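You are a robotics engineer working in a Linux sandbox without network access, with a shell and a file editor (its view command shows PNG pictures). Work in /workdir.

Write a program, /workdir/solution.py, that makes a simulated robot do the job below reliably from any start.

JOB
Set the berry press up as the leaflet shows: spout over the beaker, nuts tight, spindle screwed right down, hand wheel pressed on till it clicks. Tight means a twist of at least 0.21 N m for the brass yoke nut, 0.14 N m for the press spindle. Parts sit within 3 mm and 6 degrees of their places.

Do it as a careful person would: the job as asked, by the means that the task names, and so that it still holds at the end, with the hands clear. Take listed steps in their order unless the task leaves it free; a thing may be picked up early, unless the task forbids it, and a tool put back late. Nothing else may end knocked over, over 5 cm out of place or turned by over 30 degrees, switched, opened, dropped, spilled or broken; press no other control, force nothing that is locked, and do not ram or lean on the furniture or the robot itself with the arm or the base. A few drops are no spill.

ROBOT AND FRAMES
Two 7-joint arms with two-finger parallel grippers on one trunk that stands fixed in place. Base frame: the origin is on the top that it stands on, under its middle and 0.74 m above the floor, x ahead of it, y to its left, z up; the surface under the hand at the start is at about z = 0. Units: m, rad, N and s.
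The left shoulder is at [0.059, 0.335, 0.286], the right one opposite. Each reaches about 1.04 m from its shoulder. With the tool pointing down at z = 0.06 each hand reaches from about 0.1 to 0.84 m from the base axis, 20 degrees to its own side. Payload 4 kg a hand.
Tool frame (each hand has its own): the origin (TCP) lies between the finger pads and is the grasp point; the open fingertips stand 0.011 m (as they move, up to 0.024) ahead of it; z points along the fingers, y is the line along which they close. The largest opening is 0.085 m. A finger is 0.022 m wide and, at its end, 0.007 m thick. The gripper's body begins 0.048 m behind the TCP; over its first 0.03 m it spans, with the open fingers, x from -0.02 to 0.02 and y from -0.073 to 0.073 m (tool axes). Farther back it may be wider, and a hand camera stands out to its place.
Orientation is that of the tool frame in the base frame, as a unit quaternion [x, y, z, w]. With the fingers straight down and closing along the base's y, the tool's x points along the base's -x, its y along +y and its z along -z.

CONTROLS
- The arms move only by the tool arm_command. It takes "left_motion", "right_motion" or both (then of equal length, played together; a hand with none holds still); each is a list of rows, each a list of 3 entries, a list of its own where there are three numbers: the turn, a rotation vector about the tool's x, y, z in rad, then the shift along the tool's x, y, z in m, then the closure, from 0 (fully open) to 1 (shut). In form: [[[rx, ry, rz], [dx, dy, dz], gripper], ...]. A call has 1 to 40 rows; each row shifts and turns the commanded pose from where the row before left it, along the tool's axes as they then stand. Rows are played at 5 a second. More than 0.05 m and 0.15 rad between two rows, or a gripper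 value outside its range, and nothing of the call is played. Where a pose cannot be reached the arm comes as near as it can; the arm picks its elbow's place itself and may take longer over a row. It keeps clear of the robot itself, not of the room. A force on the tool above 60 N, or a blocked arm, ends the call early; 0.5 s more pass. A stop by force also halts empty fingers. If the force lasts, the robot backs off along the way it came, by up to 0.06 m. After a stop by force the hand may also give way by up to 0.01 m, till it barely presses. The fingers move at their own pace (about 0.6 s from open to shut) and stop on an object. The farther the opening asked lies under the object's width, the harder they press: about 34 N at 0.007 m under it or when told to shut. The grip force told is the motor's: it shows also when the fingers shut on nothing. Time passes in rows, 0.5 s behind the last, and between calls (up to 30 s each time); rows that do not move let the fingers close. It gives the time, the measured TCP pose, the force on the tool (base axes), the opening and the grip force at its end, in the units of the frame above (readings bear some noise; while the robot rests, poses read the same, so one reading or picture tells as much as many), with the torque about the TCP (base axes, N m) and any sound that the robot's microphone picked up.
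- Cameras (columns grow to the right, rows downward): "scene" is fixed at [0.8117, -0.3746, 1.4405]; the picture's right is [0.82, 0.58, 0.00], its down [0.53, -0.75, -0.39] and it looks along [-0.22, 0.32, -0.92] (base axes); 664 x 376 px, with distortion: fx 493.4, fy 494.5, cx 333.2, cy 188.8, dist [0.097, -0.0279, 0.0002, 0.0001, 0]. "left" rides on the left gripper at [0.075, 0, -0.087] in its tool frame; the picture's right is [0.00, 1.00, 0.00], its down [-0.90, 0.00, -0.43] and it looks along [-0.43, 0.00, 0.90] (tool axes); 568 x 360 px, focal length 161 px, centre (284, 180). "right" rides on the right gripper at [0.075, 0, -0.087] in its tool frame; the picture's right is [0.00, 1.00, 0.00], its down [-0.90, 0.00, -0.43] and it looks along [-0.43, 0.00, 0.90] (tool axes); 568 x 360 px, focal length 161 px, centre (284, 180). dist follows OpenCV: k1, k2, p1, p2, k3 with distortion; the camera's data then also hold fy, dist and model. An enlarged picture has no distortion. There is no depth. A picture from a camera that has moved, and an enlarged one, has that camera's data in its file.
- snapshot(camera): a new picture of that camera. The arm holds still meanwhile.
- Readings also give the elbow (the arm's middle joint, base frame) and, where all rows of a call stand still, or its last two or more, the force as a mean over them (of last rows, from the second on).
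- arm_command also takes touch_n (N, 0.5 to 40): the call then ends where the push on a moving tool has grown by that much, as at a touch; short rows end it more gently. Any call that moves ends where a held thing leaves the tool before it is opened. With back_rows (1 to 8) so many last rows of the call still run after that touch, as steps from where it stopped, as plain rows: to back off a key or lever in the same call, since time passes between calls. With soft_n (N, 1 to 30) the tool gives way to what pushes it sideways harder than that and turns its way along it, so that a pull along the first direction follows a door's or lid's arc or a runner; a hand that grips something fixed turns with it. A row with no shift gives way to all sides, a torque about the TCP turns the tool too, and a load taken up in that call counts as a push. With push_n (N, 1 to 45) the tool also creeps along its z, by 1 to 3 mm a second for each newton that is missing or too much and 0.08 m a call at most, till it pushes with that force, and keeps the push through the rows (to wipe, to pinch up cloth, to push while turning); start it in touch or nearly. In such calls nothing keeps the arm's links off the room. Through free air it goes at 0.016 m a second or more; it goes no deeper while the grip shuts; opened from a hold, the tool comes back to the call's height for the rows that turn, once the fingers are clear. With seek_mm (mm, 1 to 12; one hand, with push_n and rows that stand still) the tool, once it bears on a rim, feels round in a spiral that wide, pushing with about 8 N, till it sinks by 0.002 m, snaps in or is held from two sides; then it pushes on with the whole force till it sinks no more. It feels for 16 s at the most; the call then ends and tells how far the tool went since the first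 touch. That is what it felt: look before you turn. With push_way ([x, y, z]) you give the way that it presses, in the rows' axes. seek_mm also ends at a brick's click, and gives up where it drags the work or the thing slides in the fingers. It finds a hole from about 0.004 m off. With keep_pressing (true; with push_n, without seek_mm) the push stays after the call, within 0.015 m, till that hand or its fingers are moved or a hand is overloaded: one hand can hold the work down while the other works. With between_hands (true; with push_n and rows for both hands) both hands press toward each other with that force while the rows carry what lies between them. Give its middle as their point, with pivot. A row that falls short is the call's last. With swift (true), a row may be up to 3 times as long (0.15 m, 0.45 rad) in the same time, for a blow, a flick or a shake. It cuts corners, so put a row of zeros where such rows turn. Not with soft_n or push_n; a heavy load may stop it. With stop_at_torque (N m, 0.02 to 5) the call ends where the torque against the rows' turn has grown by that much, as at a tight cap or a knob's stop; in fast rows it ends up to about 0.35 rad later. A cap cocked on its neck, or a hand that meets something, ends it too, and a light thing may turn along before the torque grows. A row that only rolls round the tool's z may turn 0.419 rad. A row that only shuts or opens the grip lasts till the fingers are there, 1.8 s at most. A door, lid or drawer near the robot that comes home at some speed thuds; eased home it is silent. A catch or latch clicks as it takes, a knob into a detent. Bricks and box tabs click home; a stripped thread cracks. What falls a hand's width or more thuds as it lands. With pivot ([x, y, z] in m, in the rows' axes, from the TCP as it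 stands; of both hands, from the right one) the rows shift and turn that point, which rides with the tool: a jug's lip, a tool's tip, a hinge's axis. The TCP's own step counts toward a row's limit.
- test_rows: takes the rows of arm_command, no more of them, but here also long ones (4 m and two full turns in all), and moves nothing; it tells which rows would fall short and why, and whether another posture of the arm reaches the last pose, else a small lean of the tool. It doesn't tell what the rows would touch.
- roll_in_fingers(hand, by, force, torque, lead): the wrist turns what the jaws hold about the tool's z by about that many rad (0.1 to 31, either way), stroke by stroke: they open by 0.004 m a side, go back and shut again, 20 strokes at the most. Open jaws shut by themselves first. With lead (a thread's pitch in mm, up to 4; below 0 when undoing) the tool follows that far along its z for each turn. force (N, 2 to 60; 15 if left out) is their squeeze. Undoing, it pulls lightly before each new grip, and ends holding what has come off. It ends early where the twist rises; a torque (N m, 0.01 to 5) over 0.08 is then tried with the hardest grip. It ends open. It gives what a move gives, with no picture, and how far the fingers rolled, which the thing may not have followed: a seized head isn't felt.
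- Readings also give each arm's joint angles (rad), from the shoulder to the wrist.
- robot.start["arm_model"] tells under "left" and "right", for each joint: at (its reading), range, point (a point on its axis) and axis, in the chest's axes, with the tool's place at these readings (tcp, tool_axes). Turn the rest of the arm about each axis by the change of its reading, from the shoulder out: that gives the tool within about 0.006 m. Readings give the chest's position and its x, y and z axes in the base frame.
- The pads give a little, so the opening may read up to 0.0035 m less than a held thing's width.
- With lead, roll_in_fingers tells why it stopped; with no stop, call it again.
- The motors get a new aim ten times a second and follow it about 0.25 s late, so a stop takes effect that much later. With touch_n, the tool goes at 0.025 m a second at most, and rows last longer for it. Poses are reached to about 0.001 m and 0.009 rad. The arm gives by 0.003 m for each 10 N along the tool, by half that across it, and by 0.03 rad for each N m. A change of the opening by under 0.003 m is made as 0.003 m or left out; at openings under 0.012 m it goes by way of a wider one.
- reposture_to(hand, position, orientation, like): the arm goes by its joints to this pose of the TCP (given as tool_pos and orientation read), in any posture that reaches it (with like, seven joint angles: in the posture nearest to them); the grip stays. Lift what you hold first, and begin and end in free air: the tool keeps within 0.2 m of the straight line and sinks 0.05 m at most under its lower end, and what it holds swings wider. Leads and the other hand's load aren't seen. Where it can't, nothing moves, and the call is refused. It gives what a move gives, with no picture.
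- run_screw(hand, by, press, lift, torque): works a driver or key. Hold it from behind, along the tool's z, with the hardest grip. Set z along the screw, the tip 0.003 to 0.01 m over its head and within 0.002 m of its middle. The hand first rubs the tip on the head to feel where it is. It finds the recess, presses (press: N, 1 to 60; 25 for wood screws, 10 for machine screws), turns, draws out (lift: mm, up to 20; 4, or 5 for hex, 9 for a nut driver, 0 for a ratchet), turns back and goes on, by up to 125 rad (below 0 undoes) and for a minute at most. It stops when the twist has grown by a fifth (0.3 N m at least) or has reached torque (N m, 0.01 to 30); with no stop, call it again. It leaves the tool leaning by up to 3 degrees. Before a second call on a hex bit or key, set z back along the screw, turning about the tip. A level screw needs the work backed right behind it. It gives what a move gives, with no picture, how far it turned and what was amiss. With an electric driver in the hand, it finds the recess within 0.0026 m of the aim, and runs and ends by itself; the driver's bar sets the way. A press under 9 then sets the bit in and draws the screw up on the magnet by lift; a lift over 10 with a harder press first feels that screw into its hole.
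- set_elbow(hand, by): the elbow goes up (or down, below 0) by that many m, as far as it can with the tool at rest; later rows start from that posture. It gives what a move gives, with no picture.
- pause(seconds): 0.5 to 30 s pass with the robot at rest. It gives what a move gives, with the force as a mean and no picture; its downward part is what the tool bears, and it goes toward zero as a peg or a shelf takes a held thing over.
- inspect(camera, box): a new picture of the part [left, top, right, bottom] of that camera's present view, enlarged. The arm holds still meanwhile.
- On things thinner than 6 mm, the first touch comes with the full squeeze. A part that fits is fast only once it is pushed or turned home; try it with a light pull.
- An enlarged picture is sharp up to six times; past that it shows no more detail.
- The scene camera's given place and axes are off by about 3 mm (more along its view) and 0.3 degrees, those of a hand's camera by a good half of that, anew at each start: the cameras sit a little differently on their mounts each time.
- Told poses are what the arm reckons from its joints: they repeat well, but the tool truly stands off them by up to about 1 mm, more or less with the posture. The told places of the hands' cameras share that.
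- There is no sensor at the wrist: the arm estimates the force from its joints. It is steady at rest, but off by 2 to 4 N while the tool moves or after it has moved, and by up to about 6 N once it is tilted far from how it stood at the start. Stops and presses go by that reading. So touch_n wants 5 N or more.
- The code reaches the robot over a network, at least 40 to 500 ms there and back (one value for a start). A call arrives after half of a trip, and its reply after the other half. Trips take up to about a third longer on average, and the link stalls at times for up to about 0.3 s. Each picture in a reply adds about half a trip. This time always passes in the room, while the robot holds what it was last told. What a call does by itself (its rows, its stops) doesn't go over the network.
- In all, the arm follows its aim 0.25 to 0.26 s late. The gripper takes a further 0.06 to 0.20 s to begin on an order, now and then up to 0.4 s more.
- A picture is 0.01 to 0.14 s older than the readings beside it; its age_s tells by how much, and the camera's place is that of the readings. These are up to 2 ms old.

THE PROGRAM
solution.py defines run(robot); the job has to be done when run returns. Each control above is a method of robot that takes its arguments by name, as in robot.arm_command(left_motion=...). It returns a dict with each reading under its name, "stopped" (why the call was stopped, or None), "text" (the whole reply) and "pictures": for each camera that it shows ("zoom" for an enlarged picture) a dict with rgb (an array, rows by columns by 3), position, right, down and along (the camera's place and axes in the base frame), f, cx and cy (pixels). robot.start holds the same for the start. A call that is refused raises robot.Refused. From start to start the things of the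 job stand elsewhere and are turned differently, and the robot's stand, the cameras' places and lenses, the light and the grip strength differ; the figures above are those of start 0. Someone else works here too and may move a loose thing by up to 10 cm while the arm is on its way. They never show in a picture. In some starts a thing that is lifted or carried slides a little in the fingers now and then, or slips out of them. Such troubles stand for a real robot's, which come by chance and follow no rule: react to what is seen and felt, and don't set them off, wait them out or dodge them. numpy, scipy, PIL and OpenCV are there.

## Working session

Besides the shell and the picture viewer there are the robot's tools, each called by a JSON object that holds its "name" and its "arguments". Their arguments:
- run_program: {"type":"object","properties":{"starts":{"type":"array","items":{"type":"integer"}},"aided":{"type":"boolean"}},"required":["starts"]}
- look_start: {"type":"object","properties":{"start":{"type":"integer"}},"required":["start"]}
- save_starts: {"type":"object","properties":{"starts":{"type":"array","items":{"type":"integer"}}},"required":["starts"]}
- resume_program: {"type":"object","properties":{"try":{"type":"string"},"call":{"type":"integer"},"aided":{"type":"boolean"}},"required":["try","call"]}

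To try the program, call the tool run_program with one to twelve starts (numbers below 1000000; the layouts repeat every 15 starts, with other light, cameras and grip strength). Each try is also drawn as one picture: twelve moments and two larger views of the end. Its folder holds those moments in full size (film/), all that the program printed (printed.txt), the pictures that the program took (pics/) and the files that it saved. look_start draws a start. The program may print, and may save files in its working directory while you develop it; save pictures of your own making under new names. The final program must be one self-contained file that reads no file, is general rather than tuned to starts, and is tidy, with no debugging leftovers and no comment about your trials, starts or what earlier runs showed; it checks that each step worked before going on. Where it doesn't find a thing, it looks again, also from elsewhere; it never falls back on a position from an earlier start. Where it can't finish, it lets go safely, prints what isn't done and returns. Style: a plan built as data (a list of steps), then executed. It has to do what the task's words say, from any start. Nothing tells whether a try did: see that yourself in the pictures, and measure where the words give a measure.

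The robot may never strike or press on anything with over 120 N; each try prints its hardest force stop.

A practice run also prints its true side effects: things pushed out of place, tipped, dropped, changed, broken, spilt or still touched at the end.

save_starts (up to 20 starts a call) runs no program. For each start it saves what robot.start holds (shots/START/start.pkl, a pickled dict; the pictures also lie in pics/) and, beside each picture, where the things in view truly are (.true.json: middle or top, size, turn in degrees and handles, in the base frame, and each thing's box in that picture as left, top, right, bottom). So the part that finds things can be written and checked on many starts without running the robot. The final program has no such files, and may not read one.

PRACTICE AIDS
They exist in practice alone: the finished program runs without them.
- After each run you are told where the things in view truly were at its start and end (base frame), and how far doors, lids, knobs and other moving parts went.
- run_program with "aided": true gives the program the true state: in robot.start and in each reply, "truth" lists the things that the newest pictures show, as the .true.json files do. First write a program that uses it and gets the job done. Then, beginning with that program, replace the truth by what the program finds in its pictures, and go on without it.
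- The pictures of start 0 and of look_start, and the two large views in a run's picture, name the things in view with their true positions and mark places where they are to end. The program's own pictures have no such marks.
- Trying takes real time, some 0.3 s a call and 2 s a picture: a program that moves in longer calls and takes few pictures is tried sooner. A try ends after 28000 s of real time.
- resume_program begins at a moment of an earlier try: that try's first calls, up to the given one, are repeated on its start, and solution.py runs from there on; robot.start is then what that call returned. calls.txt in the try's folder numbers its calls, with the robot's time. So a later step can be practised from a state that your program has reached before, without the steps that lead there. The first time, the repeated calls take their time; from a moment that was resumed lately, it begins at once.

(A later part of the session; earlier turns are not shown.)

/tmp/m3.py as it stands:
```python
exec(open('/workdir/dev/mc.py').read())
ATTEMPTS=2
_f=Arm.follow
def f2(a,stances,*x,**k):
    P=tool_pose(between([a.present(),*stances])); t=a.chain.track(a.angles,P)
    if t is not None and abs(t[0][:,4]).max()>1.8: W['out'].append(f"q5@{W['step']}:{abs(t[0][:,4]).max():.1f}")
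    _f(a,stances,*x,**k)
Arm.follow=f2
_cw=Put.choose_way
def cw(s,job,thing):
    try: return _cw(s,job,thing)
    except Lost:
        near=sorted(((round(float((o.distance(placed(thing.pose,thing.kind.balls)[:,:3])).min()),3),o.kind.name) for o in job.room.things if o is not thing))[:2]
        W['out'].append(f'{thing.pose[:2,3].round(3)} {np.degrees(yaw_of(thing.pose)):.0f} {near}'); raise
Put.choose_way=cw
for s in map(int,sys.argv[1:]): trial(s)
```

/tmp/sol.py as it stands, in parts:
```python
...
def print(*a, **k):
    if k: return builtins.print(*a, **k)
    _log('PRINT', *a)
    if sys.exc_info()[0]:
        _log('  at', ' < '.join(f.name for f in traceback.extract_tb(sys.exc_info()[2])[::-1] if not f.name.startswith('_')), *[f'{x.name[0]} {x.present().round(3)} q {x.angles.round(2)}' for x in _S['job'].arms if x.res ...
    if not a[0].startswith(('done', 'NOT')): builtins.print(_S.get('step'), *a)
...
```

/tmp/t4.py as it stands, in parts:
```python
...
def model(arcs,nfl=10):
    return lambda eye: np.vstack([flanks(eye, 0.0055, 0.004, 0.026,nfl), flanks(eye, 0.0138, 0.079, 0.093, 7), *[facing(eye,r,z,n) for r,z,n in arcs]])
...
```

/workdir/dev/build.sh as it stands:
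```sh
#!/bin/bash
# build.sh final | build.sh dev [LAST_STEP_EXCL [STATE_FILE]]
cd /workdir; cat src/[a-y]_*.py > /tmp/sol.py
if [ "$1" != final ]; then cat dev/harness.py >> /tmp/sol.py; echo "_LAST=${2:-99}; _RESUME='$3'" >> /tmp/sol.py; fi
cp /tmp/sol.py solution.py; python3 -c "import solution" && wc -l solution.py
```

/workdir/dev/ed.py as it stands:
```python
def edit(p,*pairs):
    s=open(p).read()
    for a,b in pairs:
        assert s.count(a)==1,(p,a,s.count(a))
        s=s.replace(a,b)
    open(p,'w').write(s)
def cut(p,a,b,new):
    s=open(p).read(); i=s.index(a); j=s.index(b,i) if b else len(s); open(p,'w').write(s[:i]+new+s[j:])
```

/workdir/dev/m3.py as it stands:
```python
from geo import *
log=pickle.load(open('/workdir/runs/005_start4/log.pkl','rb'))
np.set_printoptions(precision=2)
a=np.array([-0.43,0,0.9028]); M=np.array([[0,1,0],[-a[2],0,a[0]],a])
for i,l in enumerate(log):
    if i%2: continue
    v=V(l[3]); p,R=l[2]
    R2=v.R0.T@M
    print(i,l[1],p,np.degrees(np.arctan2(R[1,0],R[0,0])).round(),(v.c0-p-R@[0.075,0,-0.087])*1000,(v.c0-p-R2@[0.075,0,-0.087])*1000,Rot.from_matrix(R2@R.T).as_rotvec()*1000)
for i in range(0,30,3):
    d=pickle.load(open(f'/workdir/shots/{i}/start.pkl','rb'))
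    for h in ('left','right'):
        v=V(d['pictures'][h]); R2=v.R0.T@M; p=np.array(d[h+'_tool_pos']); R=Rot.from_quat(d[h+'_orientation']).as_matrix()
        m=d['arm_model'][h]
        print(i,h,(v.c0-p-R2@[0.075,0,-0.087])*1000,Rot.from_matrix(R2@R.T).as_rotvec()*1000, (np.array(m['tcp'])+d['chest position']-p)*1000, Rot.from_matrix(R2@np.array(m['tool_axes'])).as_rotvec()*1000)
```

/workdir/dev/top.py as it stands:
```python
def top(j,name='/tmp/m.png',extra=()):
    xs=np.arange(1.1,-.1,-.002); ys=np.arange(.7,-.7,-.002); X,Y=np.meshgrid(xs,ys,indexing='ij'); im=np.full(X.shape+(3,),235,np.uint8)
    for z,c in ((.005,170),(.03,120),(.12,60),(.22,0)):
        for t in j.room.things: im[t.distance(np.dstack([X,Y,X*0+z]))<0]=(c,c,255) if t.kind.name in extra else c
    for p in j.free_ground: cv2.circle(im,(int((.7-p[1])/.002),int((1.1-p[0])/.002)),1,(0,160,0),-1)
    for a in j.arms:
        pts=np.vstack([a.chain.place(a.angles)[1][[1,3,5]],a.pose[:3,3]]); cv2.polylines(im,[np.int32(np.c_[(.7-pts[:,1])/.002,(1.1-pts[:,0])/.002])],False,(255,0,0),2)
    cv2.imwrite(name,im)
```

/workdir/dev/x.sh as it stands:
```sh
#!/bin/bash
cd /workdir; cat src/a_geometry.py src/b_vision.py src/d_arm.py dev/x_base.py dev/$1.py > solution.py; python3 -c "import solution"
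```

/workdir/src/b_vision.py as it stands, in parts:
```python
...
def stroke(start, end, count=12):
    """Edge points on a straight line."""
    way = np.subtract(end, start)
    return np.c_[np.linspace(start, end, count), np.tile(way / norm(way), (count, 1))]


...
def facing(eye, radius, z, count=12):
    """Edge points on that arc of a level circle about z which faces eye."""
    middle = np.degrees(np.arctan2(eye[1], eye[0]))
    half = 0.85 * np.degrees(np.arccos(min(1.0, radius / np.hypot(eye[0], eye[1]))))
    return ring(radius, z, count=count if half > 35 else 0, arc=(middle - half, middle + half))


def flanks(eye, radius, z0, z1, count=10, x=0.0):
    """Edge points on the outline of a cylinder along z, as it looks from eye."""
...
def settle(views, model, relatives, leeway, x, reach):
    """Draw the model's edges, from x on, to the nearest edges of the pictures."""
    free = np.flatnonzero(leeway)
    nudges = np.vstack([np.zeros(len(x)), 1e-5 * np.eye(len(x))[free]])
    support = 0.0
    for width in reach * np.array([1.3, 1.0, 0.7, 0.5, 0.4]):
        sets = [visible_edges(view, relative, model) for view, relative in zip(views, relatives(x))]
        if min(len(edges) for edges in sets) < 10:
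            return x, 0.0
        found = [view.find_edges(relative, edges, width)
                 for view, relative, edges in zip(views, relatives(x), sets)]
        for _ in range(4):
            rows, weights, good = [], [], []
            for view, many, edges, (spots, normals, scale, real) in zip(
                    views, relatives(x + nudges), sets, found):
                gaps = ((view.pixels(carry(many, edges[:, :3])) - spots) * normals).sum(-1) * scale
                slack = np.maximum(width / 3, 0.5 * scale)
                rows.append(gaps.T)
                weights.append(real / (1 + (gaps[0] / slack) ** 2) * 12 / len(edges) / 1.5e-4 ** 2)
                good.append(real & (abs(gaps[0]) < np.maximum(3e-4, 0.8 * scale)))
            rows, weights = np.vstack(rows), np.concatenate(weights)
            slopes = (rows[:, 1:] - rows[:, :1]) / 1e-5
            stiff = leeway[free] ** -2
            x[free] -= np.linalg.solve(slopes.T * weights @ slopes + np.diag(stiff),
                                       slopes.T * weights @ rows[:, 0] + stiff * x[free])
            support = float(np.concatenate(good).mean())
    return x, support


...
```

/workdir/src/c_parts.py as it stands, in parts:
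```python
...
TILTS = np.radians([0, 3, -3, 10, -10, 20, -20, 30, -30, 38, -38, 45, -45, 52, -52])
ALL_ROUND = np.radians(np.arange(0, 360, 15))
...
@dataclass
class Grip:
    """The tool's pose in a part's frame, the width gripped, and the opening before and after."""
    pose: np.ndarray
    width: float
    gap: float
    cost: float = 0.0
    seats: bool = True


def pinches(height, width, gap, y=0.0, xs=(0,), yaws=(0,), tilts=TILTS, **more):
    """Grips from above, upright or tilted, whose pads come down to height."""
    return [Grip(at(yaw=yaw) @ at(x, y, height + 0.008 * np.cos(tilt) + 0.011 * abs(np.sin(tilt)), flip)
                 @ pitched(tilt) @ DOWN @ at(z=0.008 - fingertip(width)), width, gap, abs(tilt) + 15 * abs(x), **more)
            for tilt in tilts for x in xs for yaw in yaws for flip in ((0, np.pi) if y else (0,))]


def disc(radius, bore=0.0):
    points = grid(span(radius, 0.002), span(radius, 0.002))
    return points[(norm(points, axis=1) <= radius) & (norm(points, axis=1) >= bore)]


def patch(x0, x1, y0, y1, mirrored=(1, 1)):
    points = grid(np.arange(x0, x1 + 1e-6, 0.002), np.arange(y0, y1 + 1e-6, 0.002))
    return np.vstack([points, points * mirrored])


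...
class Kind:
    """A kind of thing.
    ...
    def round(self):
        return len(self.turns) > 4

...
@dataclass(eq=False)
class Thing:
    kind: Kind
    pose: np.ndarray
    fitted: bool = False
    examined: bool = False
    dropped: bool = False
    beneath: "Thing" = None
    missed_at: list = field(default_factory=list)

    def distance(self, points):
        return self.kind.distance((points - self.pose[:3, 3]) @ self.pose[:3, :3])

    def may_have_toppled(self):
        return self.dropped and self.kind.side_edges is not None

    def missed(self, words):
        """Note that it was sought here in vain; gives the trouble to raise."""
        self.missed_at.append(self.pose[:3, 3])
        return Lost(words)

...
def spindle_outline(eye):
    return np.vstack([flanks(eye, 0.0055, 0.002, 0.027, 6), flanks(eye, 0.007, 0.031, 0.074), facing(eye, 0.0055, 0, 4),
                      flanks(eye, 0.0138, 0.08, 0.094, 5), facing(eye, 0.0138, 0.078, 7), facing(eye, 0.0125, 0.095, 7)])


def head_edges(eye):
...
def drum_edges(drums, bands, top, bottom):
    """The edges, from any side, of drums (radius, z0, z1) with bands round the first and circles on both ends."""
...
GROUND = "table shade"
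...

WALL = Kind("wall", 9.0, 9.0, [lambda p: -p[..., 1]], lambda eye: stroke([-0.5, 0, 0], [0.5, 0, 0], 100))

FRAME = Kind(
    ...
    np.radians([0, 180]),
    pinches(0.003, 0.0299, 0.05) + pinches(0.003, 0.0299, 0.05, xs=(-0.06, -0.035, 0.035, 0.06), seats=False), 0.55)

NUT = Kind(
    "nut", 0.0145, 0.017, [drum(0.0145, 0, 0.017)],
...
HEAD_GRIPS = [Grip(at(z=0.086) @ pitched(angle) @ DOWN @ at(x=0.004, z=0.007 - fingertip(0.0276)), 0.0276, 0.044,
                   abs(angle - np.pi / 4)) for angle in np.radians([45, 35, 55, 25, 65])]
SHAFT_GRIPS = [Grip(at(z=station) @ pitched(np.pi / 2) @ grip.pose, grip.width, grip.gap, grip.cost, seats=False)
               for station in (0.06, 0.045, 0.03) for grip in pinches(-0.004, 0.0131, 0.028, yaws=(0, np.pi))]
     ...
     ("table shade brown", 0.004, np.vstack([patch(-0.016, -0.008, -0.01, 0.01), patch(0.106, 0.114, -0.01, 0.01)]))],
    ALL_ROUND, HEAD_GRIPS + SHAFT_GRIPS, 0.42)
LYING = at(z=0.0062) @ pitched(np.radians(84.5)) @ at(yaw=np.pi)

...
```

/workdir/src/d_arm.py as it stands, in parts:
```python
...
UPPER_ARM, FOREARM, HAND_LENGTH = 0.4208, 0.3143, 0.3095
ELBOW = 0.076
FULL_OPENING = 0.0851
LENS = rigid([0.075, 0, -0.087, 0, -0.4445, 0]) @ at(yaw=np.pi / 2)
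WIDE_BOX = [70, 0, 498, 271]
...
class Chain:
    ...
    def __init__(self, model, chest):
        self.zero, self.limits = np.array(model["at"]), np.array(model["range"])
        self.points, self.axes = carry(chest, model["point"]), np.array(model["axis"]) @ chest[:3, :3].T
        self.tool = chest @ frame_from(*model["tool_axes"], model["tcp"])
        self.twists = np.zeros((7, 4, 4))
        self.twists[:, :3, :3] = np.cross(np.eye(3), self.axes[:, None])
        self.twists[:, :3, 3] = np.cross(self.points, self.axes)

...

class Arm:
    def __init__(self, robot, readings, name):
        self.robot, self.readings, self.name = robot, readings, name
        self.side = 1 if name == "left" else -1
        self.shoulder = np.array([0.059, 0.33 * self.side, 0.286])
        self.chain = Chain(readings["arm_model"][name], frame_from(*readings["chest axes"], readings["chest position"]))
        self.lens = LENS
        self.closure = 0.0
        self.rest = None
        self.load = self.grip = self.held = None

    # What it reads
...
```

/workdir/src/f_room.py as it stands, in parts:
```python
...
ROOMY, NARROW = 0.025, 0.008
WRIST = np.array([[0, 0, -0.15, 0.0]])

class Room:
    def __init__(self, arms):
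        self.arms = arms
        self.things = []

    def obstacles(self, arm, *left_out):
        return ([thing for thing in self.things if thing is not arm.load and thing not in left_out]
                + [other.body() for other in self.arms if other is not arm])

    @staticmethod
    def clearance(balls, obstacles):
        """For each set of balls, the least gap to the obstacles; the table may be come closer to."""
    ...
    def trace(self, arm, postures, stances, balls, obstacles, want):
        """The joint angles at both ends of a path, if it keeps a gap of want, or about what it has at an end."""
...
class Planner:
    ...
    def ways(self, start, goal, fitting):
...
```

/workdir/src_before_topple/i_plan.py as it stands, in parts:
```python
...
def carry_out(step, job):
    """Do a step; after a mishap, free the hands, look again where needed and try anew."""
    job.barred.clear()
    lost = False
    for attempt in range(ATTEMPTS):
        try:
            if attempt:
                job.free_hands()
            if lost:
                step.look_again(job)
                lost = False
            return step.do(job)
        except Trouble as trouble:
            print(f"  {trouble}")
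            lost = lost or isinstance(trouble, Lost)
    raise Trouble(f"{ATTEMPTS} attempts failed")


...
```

```bash
cd /workdir && cat > /tmp/e.py <<'EOF'
exec(open('dev/ed.py').read())
edit('src/d_arm.py',("""        self.zero, self.limits = np.array(model["at"]), np.array(model["range"])
""","""        self.zero, self.limits = np.array(model["at"]), np.array(model["range"])
        self.limits[4] = -FOREARM_ROLL, FOREARM_ROLL
"""),("""ELBOW = 0.076
""","""ELBOW = 0.076
FOREARM_ROLL = 2.4  # beyond this the wrist would turn over
"""))
EOF
python3 /tmp/e.py; (timeout 570 python3 /tmp/m3.py 4 0 14 15 37 19 34 49 64 > /tmp/a.txt &); TOP=1 timeout 570 python3 /tmp/m3.py 2 0 1 3 4 5 6 > /tmp/b.txt; sleep 5; cat /tmp/a.txt /tmp/b.txt | cut -c1-420
```

```text
4 4 33s
0 0 26s q5@10:1.8 q5@10:2.0 q5@10:1.9 near12:0.003/0.046@f2 near12:0.009/0.050@f2
2 2 17s [0 top [0.68 0.32] 119] [2 top [0.29 0.24] -144] [4 top [ 0.24 -0.21] 120] near4:0.006/0.050@f2 [8 top [0.82 0.05] 2] [0.809 0.052] -1 [(0.235, 'leaflet'), (0.25, 'press frame')] 8:no hand can bring the nut to its place<cw<do<carry_out 8GAVEUP
0 0 15s [2 top [ 0.37 -0.24] -135] [4 top [ 0.71 -0.03] -159] near4:0.006/0.050@f2 [8 top [0.3  0.14] 155] [0.304 0.139] 154 [(0.069, 'leaflet'), (0.138, 'press frame')] 8:no hand can bring the nut to its place<cw<do<carry_out 8GAVEUP
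1 1 2s [6 top [ 0.34 -0.34] -107]
3 3 2s [0 top [ 0.87 -0.21] -8] [ 0.839 -0.202] -16 [(0.035, 'leaflet'), (0.08, 'nut')] 0:no hand can look at the beaker<choose_way<cw<do 0GAVEUP [8 top [ 0.84 -0.26] 80] [ 0.838 -0.265] 73 [(0.021, 'leaflet'), (0.185, 'wall')] 8:no hand can look at the nut<choose_way<cw<do 8GAVEUP
4 4 10s [0 top [ 0.19 -0.04] 174] [ 0.219 -0.046] 152 [(0.081, 'nut'), (0.087, 'basket')] 0:no hand can bring the beaker to its place<cw<do<carry_out 0GAVEUP [2 top [ 0.29 -0.42] -2] [4 top [ 0.3  -0.53] 51]
5 5 12s
6 6 23s [0 top [ 0.28 -0.01] 46] q5@0:1.9 q5@0:2.0
```

```bash
cd /workdir && timeout 500 python3 /tmp/top.py '041_*' BLOCK NUT BASKET; grep -h -E "fit[0-9]+ (examine|locate) nut" runs/041_start4[678]/log.txt | cut -c1-140
```

```text
041_45:48 basket 0.016 s 0.60 flip 0.59 err [ 0.1 -0.2  0.4] head -178 0.4s
041_45:54 basket 0.016 s 0.61 flip 0.61 err [ 0.1 -0.3 -0.1] head 2 0.4s
041_45:56 basket 0.008 s 0.54 flip 0.51 err [ 1.1 -0.4  0.5] head 2 0.0s
041_45:57 basket 0.004 s 0.63 flip 0.58 err [ 0.8 -0.6  0.4] head 2 0.0s
041_46:11 pressure block 0.016 s 0.67 flip 0.50 err [ 0.7  0.3 -1. ] head 0 0.3s
041_46:13 pressure block 0.008 s 0.79 flip 0.51 err [ 0.7 -0.1 -0.4] head 0 0.0s
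041_46:14 pressure block 0.004 s 0.81 flip 0.59 err [ 0.6 -0.  -0.2] head 0 0.1s
041_46:23 nut 0.016 s 0.61 flip 0.54 err [-1.1 -0.4  0. ] head -0 0.3s
041_46:33 nut 0.016 s 0.58 flip 0.54 err [-0.1  0.3 -0.8] head -2 0.3s
041_46:39 nut 0.016 s 0.60 flip 0.31 err [-0.4  0.  -0.1] head -0 0.4s
041_46:48 basket 0.016 s 0.61 flip 0.54 err [-0.4  0.7 -0.6] head -0 0.3s
041_46:50 basket 0.008 s 0.53 flip 0.47 err [0.5 0.3 0.5] head 0 0.0s
041_46:51 basket 0.004 s 0.47 flip 0.59 err [0.  0.3 0.2] head -0 0.0s
041_47:23 nut 0.016 s 0.71 flip 0.27 err [ 0.6 -0.3 -0.7] head -1 0.3s
041_47:25 nut 0.008 s 0.63 flip 0.37 err [-0.1 -0.4  0.1] head -2 0.0s
041_47:26 nut 0.004 s 0.58 flip 0.55 err [ 0.4 -0.3  0.1] head -1 0.0s
041_47:35 basket 0.016 s 0.53 flip 0.51 err [ 0.4 -0.4 -0.3] head 178 0.3s
041_47:41 basket 0.016 s 0.53 flip 0.52 err [-0.1 -0.3 -0.3] head -2 0.3s
041_47:43 basket 0.008 s 0.51 flip 0.49 err [ 0.6 -0.9 -0.8] head -2 0.1s
041_47:44 basket 0.008 s 0.47 flip 0.52 err [ 1.6 -2.  -0.2] head 1 0.0s
041_48:11 pressure block 0.016 s 0.71 flip 0.55 err [0.5 0.1 0.1] head -0 0.3s
041_48:13 pressure block 0.008 s 0.76 flip 0.63 err [0.6 0.1 0.5] head -0 0.0s
041_48:14 pressure block 0.004 s 0.85 flip 0.73 err [0.9 0.2 0.3] head -0 0.1s
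041_48:27 nut 0.016 s 0.60 flip 0.29 err [-0.4  0.3 -0.3] head 0 0.4s
041_48:29 nut 0.008 s 0.62 flip 0.37 err [ 0.3 -0.5 -0. ] head -1 0.0s
041_48:30 nut 0.004 s 0.63 flip 0.38 err [-0.1 -0.  -0. ] head -1 0.1s
041_48:39 basket 0.016 s 0.69 flip 0.64 err [-0.6 -0.  -0.3] head -2 0.2s
041_48:41 basket 0.008 s 0.62 flip 0.60 err [0.1 0.1 0.4] head -2 0.1s
041_48:42 basket 0.004 s 0.61 flip 0.61 err [0.2 0.  0.5] head -2 0.0s
041_50:34 basket 0.016 s 0.56 flip 0.50 err [-0.6  0.6 -0.4] head 1 0.3s
041_50:36 basket 0.008 s 0.56 flip 0.53 err [-0.9  0.7 -0.4] head 1 0.0s
041_50:37 basket 0.008 s 0.71 flip 0.58 err [-0.9  0.9 -0.3] head 0 0.0s
[127  255.1]   fit16 locate nut s=0.79 moved [-1.1 -0.5  0.2] 0.0deg err [-1.1 -1.5 -0.3] tilt 0.0/0
[129  257.5]   fit17 locate nut s=0.81 moved [-0.  -0.2 -0.1] 0.0deg err [-1.1 -1.7 -0.4] tilt 0.0/0
[193  375.8]   fit22 examine nut s=0.36 moved [-1.   0.4  0.1] 0.0deg err [-2.7  0.7 -6.4] tilt 0.0/90
[193  375.8]   fit23 examine nut s=0.61 moved [ 0.5 -0.7  0.5] 0.3deg err [-1.1 -0.4  0. ] tilt 90.0/90
[193  375.8]   fit24 locate nut s=0.54 moved [ 0.1 -0.   0.1] 0.3deg err [-1.  -0.4  0.1] tilt 90.0/90
[232  465.5]   fit28 locate nut s=0.34 moved [ 1.9 -0.  -0. ] 0.0deg err [ 2.9  3.  -6.5] tilt 0.0/90
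[280  551.0]   fit32 examine nut s=0.31 moved [-2.  -2.8 -0.4] 0.0deg err [-1.   2.9 -6.9] tilt 0.0/90
[280  551.0]   fit33 examine nut s=0.58 moved [ -2.2 -22.3  -0.3] 176.2deg err [-0.1  0.3 -0.8] tilt 90.0/90
[280  551.0]   fit34 locate nut s=0.58 moved [-0.  0. -0.] 0.1deg err [-0.1  0.3 -0.8] tilt 90.0/90
[323  644.2]   fit38 examine nut s=0.31 moved [-2.   0.1 -0.5] 0.0deg err [-1.   3.1 -7. ] tilt 0.0/90
[323  644.2]   fit39 examine nut s=0.60 moved [ -1.5 -11.5  14.9] 119.8deg err [-0.4  0.  -0.1] tilt 90.0/90
[323  644.2]   fit40 locate nut s=0.70 moved [ 0.2  0.2 -0.2] 1.5deg err [-0.   0.2 -0.3] tilt 90.0/90
[106  198.4]   fit12 locate nut s=0.81 moved [-1.2 -1.7  0.7] 0.0deg err [ 0.8 -0.7  0.2] tilt 0.0/0
[108  200.7]   fit13 locate nut s=0.81 moved [-0.3 -0.1  0.6] 0.0deg err [ 0.4 -0.8  0.8] tilt 0.0/0
[163  297.1]   fit18 locate nut s=0.43 moved [ 0.7  0.2 -0.2] 0.0deg err [ 1.7 -1.8 -6.7] tilt 0.0/90
[208  368.7]   fit22 examine nut s=0.34 moved [ 3.8 -0.6  0.3] 0.0deg err [ 4.5 -1.9 -6.2] tilt 0.0/90
[208  368.7]   fit23 examine nut s=0.71 moved [-0.4  1.1 -0.2] 1.3deg err [ 0.6 -0.3 -0.7] tilt 90.0/90
[208  368.7]   fit24 locate nut s=0.71 moved [-0.  0. -0.] 0.0deg err [ 0.6 -0.3 -0.7] tilt 90.0/90
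[211  373.7]   fit25 locate nut s=0.58 moved [-1.1 -0.6  0.6] 0.3deg err [-0.5 -0.9 -0.1] tilt 90.0/90
[213  375.9]   fit26 locate nut s=0.62 moved [ 1.3 -0.3  0. ] 3.4deg err [ 0.4 -0.9 -0. ] tilt 90.0/90
[125  243.1]   fit16 locate nut s=0.81 moved [ 0.9 -0.1  0.5] 0.0deg err [-0.1 -0.1  0. ] tilt 0.0/0
[127  245.3]   fit17 locate nut s=0.80 moved [-0.1 -0.1  0.3] 0.0deg err [-0.2 -0.2  0.3] tilt 0.0/0
[182  339.0]   fit22 locate nut s=0.36 moved [ 2.6 -0.2 -0. ] 0.0deg err [ 2.6 -3.2 -6.5] tilt 0.0/90
[229  412.1]   fit26 examine nut s=0.31 moved [1.  1.7 0.4] 0.0deg err [ 1.6  1.4 -6.1] tilt 0.0/90
[229  412.1]   fit27 examine nut s=0.60 moved [-1.   0.6  0.2] 0.1deg err [-0.4  0.3 -0.3] tilt 90.0/90
[229  412.1]   fit28 locate nut s=0.60 moved [0. 0. 0.] 0.0deg err [-0.4  0.3 -0.3] tilt 90.0/90
[232  418.2]   fit29 locate nut s=0.63 moved [ 0.6 -0.7  0.2] 0.3deg err [ 0.1 -0.4 -0.1] tilt 90.0/90
[234  420.4]   fit30 locate nut s=0.61 moved [ 0.   0.8 -0. ] 1.8deg err [-0.1  0.3 -0.1] tilt 90.0/90
```

```bash
cd /workdir && awk 'length>120{print FILENAME":"FNR": "length": "$0}' src/*.py; cat src/*.py > /tmp/all.py; python3 - <<'EOF'
import ast,re,collections
src=open('/tmp/all.py').read(); t=ast.parse(src)
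names=[]
for n in ast.walk(t):
    if isinstance(n,(ast.FunctionDef,ast.ClassDef)): names.append(n.name)
for n in t.body:
    if isinstance(n,ast.Assign):
        for x in ast.walk(n.targets[0]):
            if isinstance(x,ast.Name): names.append(x.id)
for n in sorted(set(names)):
    if len(re.findall(r'\b'+n+r'\b',src))<2: print('unused',n)
for n in ast.walk(t):
    if isinstance(n,ast.FunctionDef):
        body=ast.unparse(ast.Module(n.body,[]))
        for a in n.args.args:
            if a.arg!='self' and not re.search(r'\b'+a.arg+r'\b',body): print('unused arg',n.name,a.arg)
EOF
python3 -m pyflakes /tmp/all.py 2>&1 | head; grep -n "#" /tmp/all.py | grep -v -- "-----" | cut -c1-140
```

```text
src/c_parts.py:212: 121:                       flanks(eye, 0.0138, 0.08, 0.094, 5), facing(eye, 0.0138, 0.078, 7), facing(eye, 0.0125, 0.095, 7)])
src/c_parts.py:302: 121:     [("pale", 0.02, disc(0.035)), ("pale", 0.025, disc(0.054, 0.04)), ("pale", 0.02, patch(-0.008, 0.008, -0.08, -0.06)),
src/c_parts.py:310: 122:     [("red", 0.052, disc(0.022)), ("wood table brown", 0.075, disc(0.042, 0.036)), ("brown wood", 0.06, disc(0.04, 0.03)),
src/c_parts.py:313: 121:     drum_edges([(0.0415, 0.0, 0.075)], (0.008, 0.0162, 0.0591, 0.0674), (0.0411, 0.0372), (0.0411, 0.036)), "wood brown")
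src/d_arm.py:44: 123:         face = [[0.0119, side * y, z] for y, z in ((0.0435, 0.006), (0.0489, 0.006), (0.0489, -0.0273), (0.0435, -0.0273))]
src/e_survey.py:168: 123:         """The likeliest pose of a thing by colours and edges, rather near to where it was, and not where it was missed."""
src/f_room.py:203: 121:             ends = next((room.trace(arm, [after], [end, *then], WRIST, obstacles, NARROW) for *_, after in routes), None)
src/f_room.py:229: 121:                     ways += [replace(way, cost=way.cost + onward) for way in self.ways(self.thing.pose, goal, False)[:2]]
src/g_measure.py:83: 122:     """The pose of the spindle as it lies, by its colour and then by its edges; a wide search tries it both ways round."""
unused arg base_edges eye
unused arg ring_edges eye
unused arg pedestal_edges eye
unused arg spout_edges eye
unused arg rim_edges eye
unused arg bush_edges eye
unused arg rim_of_basket eye
unused arg knob_edges eye
unused arg leaflet_edges eye
unused arg finger_edges eye
python3.13: No module named pyflakes
35:# Geometry
140:# Pictures, and fitting a part's edges to them
376:# The parts: their shapes, their looks and how they can be held
746:# One arm: its reach, its outline, its moves and its camera
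751:FOREARM_ROLL = 2.4  # beyond this the wrist would turn over
898:    # What it reads
926:    # What it can reach
994:    # How it moves
1072:    # What it sees
1108:# Finding things by their colours
1111:# Mean and spread of log(red / green), log(green / blue) and log(brightness), less the table's.
1286:# The room: where a hand may go, and by which route
1521:# Measuring things from close by
1678:# The job: what is known of the table, and the skills that the steps are made of
1700:    # Getting to know the table
1825:    # Taking and letting go
1867:    # Fitting a part to the press
1931:    # When a step has gone wrong
1970:# The steps and the plan
```

```bash
cd /workdir && cat > /tmp/e.py <<'EOF'
exec(open('dev/ed.py').read())
edit('src/c_parts.py',("""    return np.vstack([flanks(eye, 0.0055, 0.002, 0.027, 6), flanks(eye, 0.007, 0.031, 0.074), facing(eye, 0.0055, 0, 4),
                      flanks(eye, 0.0138, 0.08, 0.094, 5), facing(eye, 0.0138, 0.078, 7), facing(eye, 0.0125, 0.095, 7)])
""","""    return np.vstack([flanks(eye, 0.0055, 0.002, 0.027, 6), flanks(eye, 0.007, 0.031, 0.074),
                      facing(eye, 0.0055, 0, 4), flanks(eye, 0.0138, 0.08, 0.094, 5),
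                      facing(eye, 0.0138, 0.078, 7), facing(eye, 0.0125, 0.095, 7)])
"""),("""    [("pale", 0.02, disc(0.035)), ("pale", 0.025, disc(0.054, 0.04)), ("pale", 0.02, patch(-0.008, 0.008, -0.08, -0.06)),
     (GROUND, 0.0, disc(0.078, 0.066))],
""","""    [("pale", 0.02, disc(0.035)), ("pale", 0.025, disc(0.054, 0.04)),
     ("pale", 0.02, patch(-0.008, 0.008, -0.08, -0.06)), (GROUND, 0.0, disc(0.078, 0.066))],
"""),("""    [("red", 0.052, disc(0.022)), ("wood table brown", 0.075, disc(0.042, 0.036)), ("brown wood", 0.06, disc(0.04, 0.03)),
     (GROUND, 0.0, disc(0.07, 0.056))],
    ALL_ROUND, pinches(0.055, 0.006, 0.022, 0.0392, tilts=TILTS[:11]), 0.42,
    drum_edges([(0.0415, 0.0, 0.075)], (0.008, 0.0162, 0.0591, 0.0674), (0.0411, 0.0372), (0.0411, 0.036)), "wood brown")
""","""    [("red", 0.052, disc(0.022)), ("wood table brown", 0.075, disc(0.042, 0.036)),
     ("brown wood", 0.06, disc(0.04, 0.03)), (GROUND, 0.0, disc(0.07, 0.056))],
    ALL_ROUND, pinches(0.055, 0.006, 0.022, 0.0392, tilts=TILTS[:11]), sure=0.42,
    side_edges=drum_edges([(0.0415, 0.0, 0.075)], (0.008, 0.0162, 0.0591, 0.0674), (0.0411, 0.0372), (0.0411, 0.036)),
    side_colours="wood brown")
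"""),("""    pinches(0.003, 0.0299, 0.05) + pinches(0.003, 0.0299, 0.05, xs=(-0.06, -0.035, 0.035, 0.06), seats=False), 0.55)
""","""    pinches(0.003, 0.0299, 0.05) + pinches(0.003, 0.0299, 0.05, xs=(-0.06, -0.035, 0.035, 0.06), seats=False),
    sure=0.55)
"""),("""    ALL_ROUND, HEAD_GRIPS + SHAFT_GRIPS, 0.42)
""","""    ALL_ROUND, HEAD_GRIPS + SHAFT_GRIPS, sure=0.42)
"""),("""WALL = Kind("wall", 9.0, 9.0, [lambda p: -p[..., 1]], lambda eye: stroke([-0.5, 0, 0], [0.5, 0, 0], 100))
""","""WALL = Kind("wall", 9.0, 9.0, [lambda p: -p[..., 1]])
"""),('''class Grip:
    """The tool's pose in a part's frame, the width gripped, and the opening before and after."""
''','''class Grip:
    """The tool's pose in a part's frame, the width gripped, and the opening before and after.

    seats: whether the part can be fitted to the press with this grip, or only moved about the table.
    """
'''),('''class Thing:
    kind: Kind
''','''class Thing:
    """A thing in the room, with what is known of it.

    fitted: it sits on the press. examined: it has been measured from two sides where it now is.
    dropped: it has slipped from the fingers before. beneath: another thing that it may lean on.
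    """
    kind: Kind
'''))
edit('src/d_arm.py',("""        face = [[0.0119, side * y, z] for y, z in ((0.0435, 0.006), (0.0489, 0.006), (0.0489, -0.0273), (0.0435, -0.0273))]
""","""        corners = (0.0435, 0.006), (0.0489, 0.006), (0.0489, -0.0273), (0.0435, -0.0273)
        face = [[0.0119, side * y, z] for y, z in corners]
"""),('''class Arm:
    def __init__''','''class Arm:
    """One arm. load: the thing that it carries. grip: how it holds a part. held: the load's pose in the tool frame."""

    def __init__'''))
edit('src/e_survey.py',('''"""The likeliest pose of a thing by colours and edges, rather near to where it was, and not where it was missed."""''',
 '''"""A thing's likeliest pose by colours and edges: rather near to where it was, not where it was missed."""'''))
edit('src/f_room.py',("""            ends = next((room.trace(arm, [after], [end, *then], WRIST, obstacles, NARROW) for *_, after in routes), None)
""","""            ends = room.trace(arm, [after for *_, after in routes], [end, *then], WRIST, obstacles, NARROW)
"""),("""                    ways += [replace(way, cost=way.cost + onward) for way in self.ways(self.thing.pose, goal, False)[:2]]
""","""                    best = self.ways(self.thing.pose, goal, False)[:2]
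                    ways += [replace(way, cost=way.cost + onward) for way in best]
"""),('''class Room:
    def __init__''','''class Room:
    """The things that stand about, and the arms' routes among them."""

    def __init__'''))
edit('src/g_measure.py',('''"""The pose of the spindle as it lies, by its colour and then by its edges; a wide search tries it both ways round."""''',
 '''"""The spindle's pose as it lies, by its colour and then by its edges; a wide search tries it both ways round."""'''))
edit('src/b_vision.py',("if min(len(edges) for edges in sets) < 10:","if min((len(edges) for edges in sets), default=0) < 10:"))
EOF
python3 /tmp/e.py; tail -c 120 src/g_measure.py | od -c | tail -4; grep -n "wall.points\|wall.kind.edges" src/*.py; cat src/*.py | awk 'prev=="" && prev2=="" && $0==""{print "3 blanks at " NR} {prev2=prev; prev=$0}'; for f in runs/035_start109 runs/038_start11[25]; do tail -2 $f/log.txt | cut -c1-200; done; grep -L FINAL runs/03[158]*/log.txt
```

```text
0000120  \n                   r   e   t   u   r   n       s   u   p   p
0000140   o   r   t       >   =       l   o   a   d   .   k   i   n   d
0000160   .   s   u   r   e  \n  \n  \n
0000170
[560 1353.2] END (real 2356)
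[560 1353.2] FINAL bea 0.1/-1 pan 0.1/1/0d bas 0.7/1 pla 0.9/0 blo 0.9/0 yok 0.9/0 nut 0.3/-1 nut 0.6/-1 spi 0.9/0 whe 0.9/1
[643 1373.5] END (real 2271)
[643 1373.5] FINAL bea 0.7/-1 pan 1.0/1/1d bas 0.1/1 pla 1.1/0 blo 0.9/0 yok 1.1/0 nut 0.3/-1 nut 0.5/-1 spi 1.1/0 whe 1.1/1
[586 1328.8] END (real 2215)
[586 1328.8] FINAL bea 1.3/-1 pan 0.7/1/-1d bas 0.4/1 pla 1.0/0 blo 0.4/0 yok 1.0/0 nut 0.6/-1 nut 0.7/-1 spi 1.0/0 whe 1.0/1
```

View /workdir/runs/035_start109/film.png

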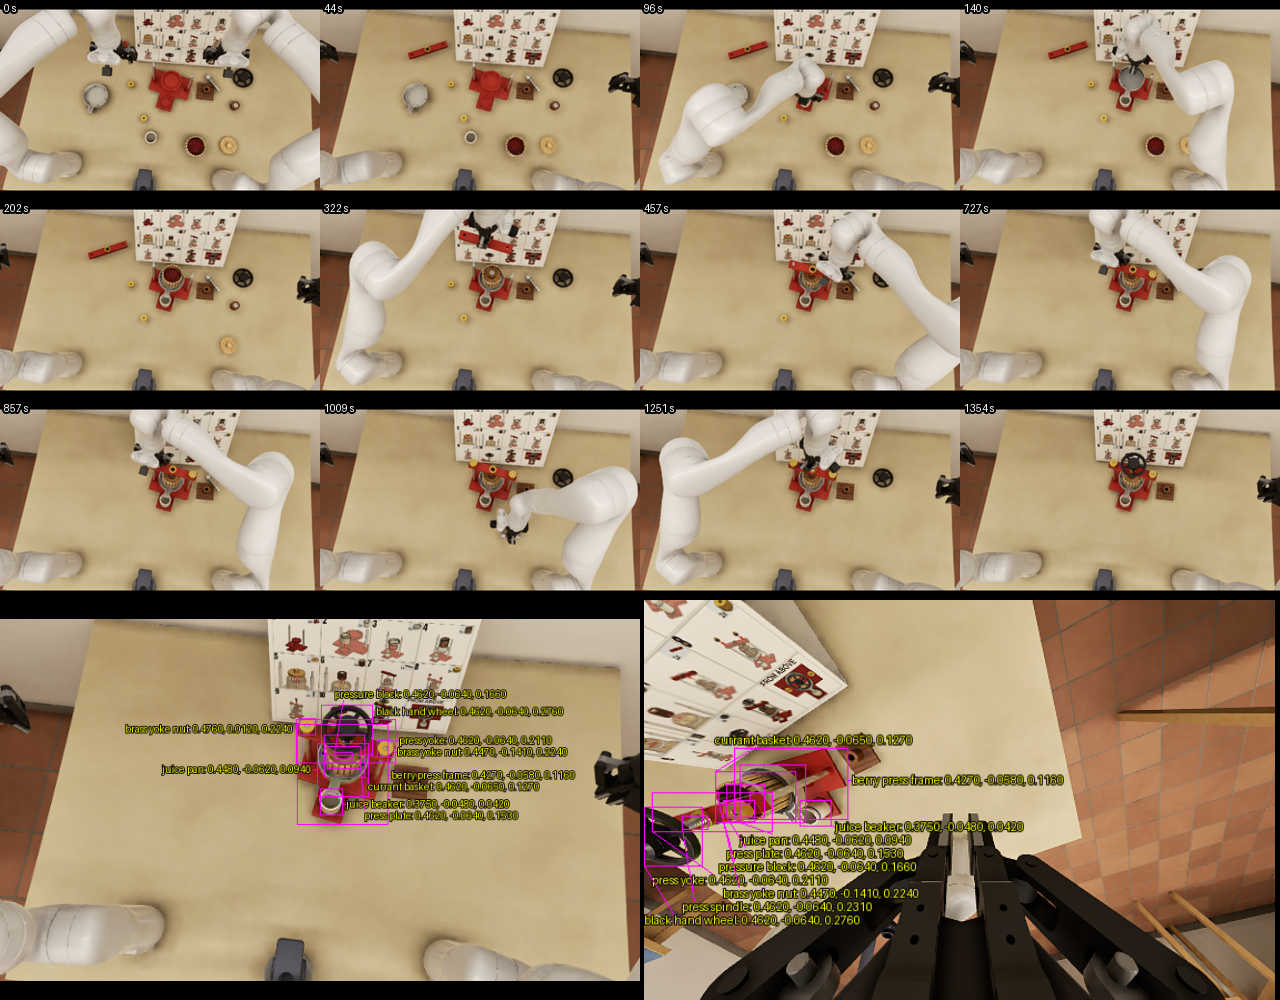

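View /workdir/runs/041_start49/film.png

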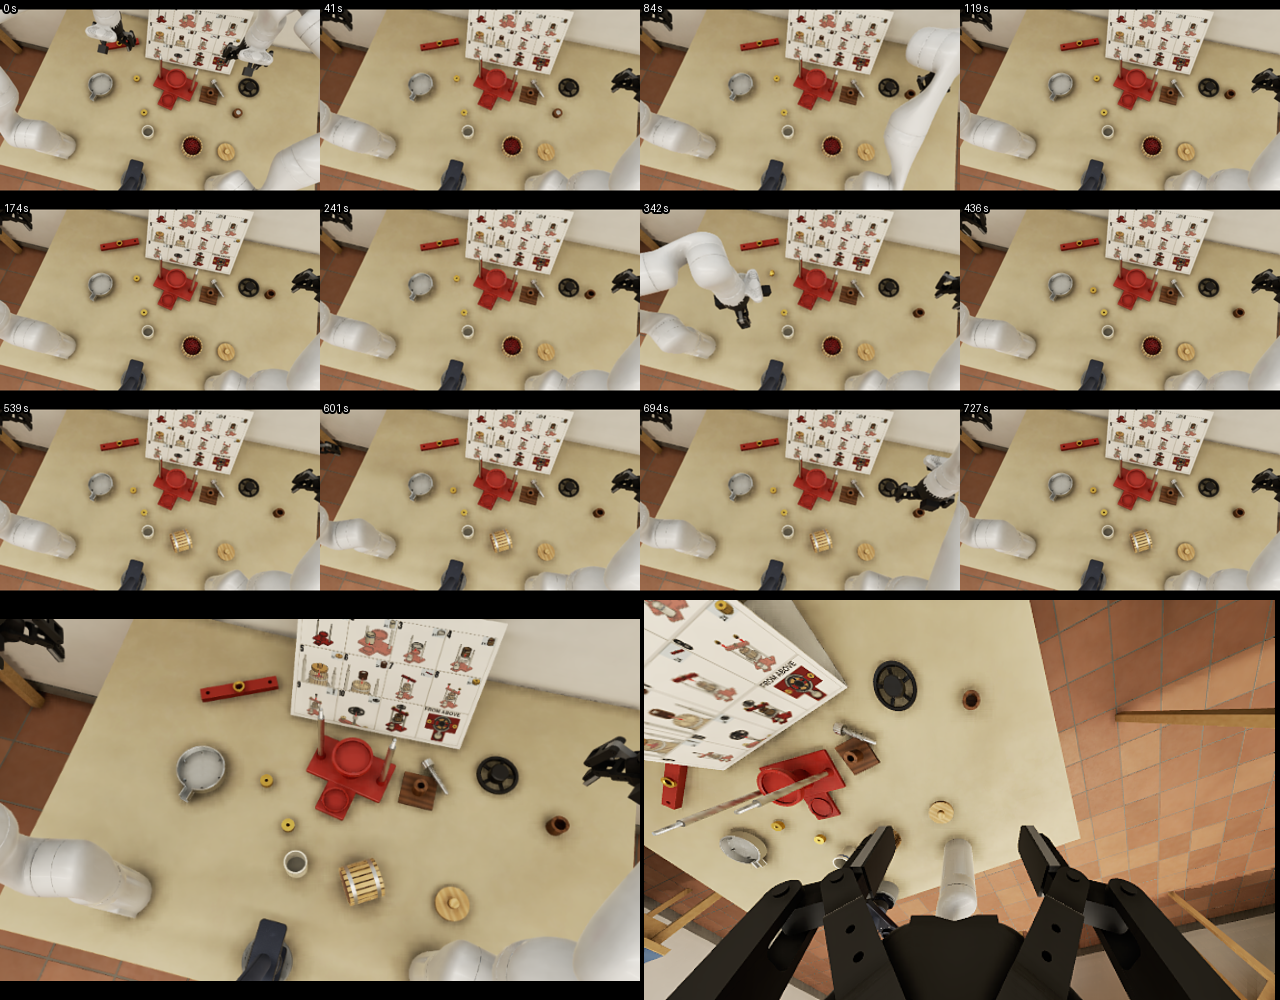

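```bash
cd /workdir && cat dev/x_drop.py; grep -h -A1 "DROP" runs/039*/log.txt | grep DROP | cut -c1-200
```

```text
# ---- practice only: let parts fall in mid-carry, to try the recovery
import os
_rng = np.random.default_rng(int.from_bytes(os.urandom(4), 'little'))
_play = Arm.play
def _play2(s, rows, **k):
    names = [f.name for f in traceback.extract_stack()]
    if s.load and 'peek' in names and _S['step'] not in _S.setdefault('tried', set()) and len(rows) > 4:
        _S['tried'].add(_S['step'])
        if _rng.uniform() < 0.55:
            n = int(_rng.integers(2, min(len(rows) - 1, 14))); gap = 1 - min(s.opening + 0.008, FULL_OPENING) / FULL_OPENING
            rows = rows[:n] + [[r[0], r[1], gap] for r in rows[n:n + 3]]; kind = s.load.kind; s.closure = gap
            try: _play(s, rows, **k)
            finally:
                T = s.robot.snapshot(camera='scene').get('truth') or []
                _log('DROP', kind.name, 'from', s.pose[:3, 3].round(3), [(t['centre'], t['tilt']) for t in T if t['name'].split()[-1] == kind.name.split()[-1]])
    return _play(s, rows, **k)
Arm.play = _play2
_FULL[:] = [s for i, s in enumerate(_FULL) if i in (0, 1, 2, 3, 4, 5, 6, 8)]
ATTEMPTS = 5
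[ 46   87.6] DROP beaker from [ 0.4  -0.18  0.22] [([0.311, -0.232, 0.028], 180)]
[ 46   87.8] DROP beaker from [ 0.498 -0.012  0.22 ] [([0.651, -0.095, 0.03], 90)]
[ 43   87.4] DROP beaker from [0.509 0.104 0.242] [([0.544, 0.104, 0.029], 4)]
[124  216.3] DROP juice pan from [ 0.604 -0.107  0.304] [([0.656, -0.017, 0.026], 14)]
[243  407.9] DROP basket from [0.39  0.189 0.309] [([0.347, 0.233, 0.038], 0)]
[323  538.0] DROP press plate from [0.184 0.043 0.255] [([0.198, -0.012, 0.03], 32)]
[181  293.7] DROP pressure block from [0.395 0.039 0.225] [([0.369, 0.059, 0.015], 0)]
[264  411.4] DROP yoke from [ 0.566 -0.12   0.222] [([0.581, -0.149, 0.015], 90)]
[ 65  124.4] DROP juice pan from [0.413 0.154 0.165] [([0.369, 0.232, 0.016], 0)]
[171  313.8] DROP press plate from [ 0.366 -0.1    0.242] [([0.337, -0.155, 0.014], 0)]
[316  554.5] DROP yoke from [0.602 0.256 0.212] [([0.602, 0.257, 0.011], 0)]
[386  671.1] DROP nut from [ 0.364 -0.127  0.238] [([0.329, -0.096, 0.015], 90), ([0.443, 0.122, 0.009], 0)]
[161  331.0] DROP pressure block from [0.461 0.049 0.286] [([0.429, 0.153, 0.019], 90)]
[ 46   91.4] DROP beaker from [ 0.545 -0.105  0.273] [([0.526, -0.133, 0.028], 0)]
[176  312.5] DROP juice pan from [0.4  0.   0.28] [([0.337, 0.018, 0.033], 0)]
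[314  566.8] DROP basket from [ 0.646 -0.035  0.341] [([0.803, -0.16, 0.038], 0)]
[502  881.5] DROP yoke from [0.337 0.073 0.22 ] [([0.309, 0.105, 0.011], 0)]
[612 1059.3] DROP nut from [ 0.375 -0.127  0.209] [([0.427, -0.036, 0.232], 0), ([0.36, -0.093, 0.009], 0)]
[ 46   87.7] DROP beaker from [ 0.414 -0.107  0.191] [([0.352, -0.11, 0.028], 0)]
[212  349.7] DROP pressure block from [ 0.604 -0.099  0.249] [([0.666, -0.095, 0.019], 90)]
[123  209.1] DROP press plate from [ 0.315 -0.253  0.282] [([0.384, -0.304, 0.017], 167)]
[ 95  169.1] DROP basket from [ 0.329 -0.22   0.262] [([0.373, -0.299, 0.042], 90)]
[ 46   90.0] DROP beaker from [ 0.399 -0.001  0.34 ] [([0.366, 0.048, 0.025], 90)]
```

```bash
cd /workdir && cat > /tmp/e.py <<'EOF'
exec(open('dev/ed.py').read())
edit('src/i_plan.py',("""    except Trouble as trouble:
        print("stopped:", trouble)
""","""    except Exception as trouble:  # whatever it is, the hands still have to be freed
        print("stopped:", trouble)
"""))
EOF
python3 /tmp/e.py; (timeout 300 python3 dev/mc.py 1 2 > /tmp/a.txt &) ; timeout 300 python3 dev/mc.py 7 8 12; cat /tmp/a.txt; dev/build.sh final; awk 'length>120' solution.py; grep -n "open(\|pickle\|truth" solution.py; cp solution.py dev/final_v1.py
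```

```text
7 7 10s
8 8 9s
12 12 7s near10:0.007/0.050@glide
1 1 12s
2 2 9s near10:0.007/0.050@glide
2182 solution.py
```

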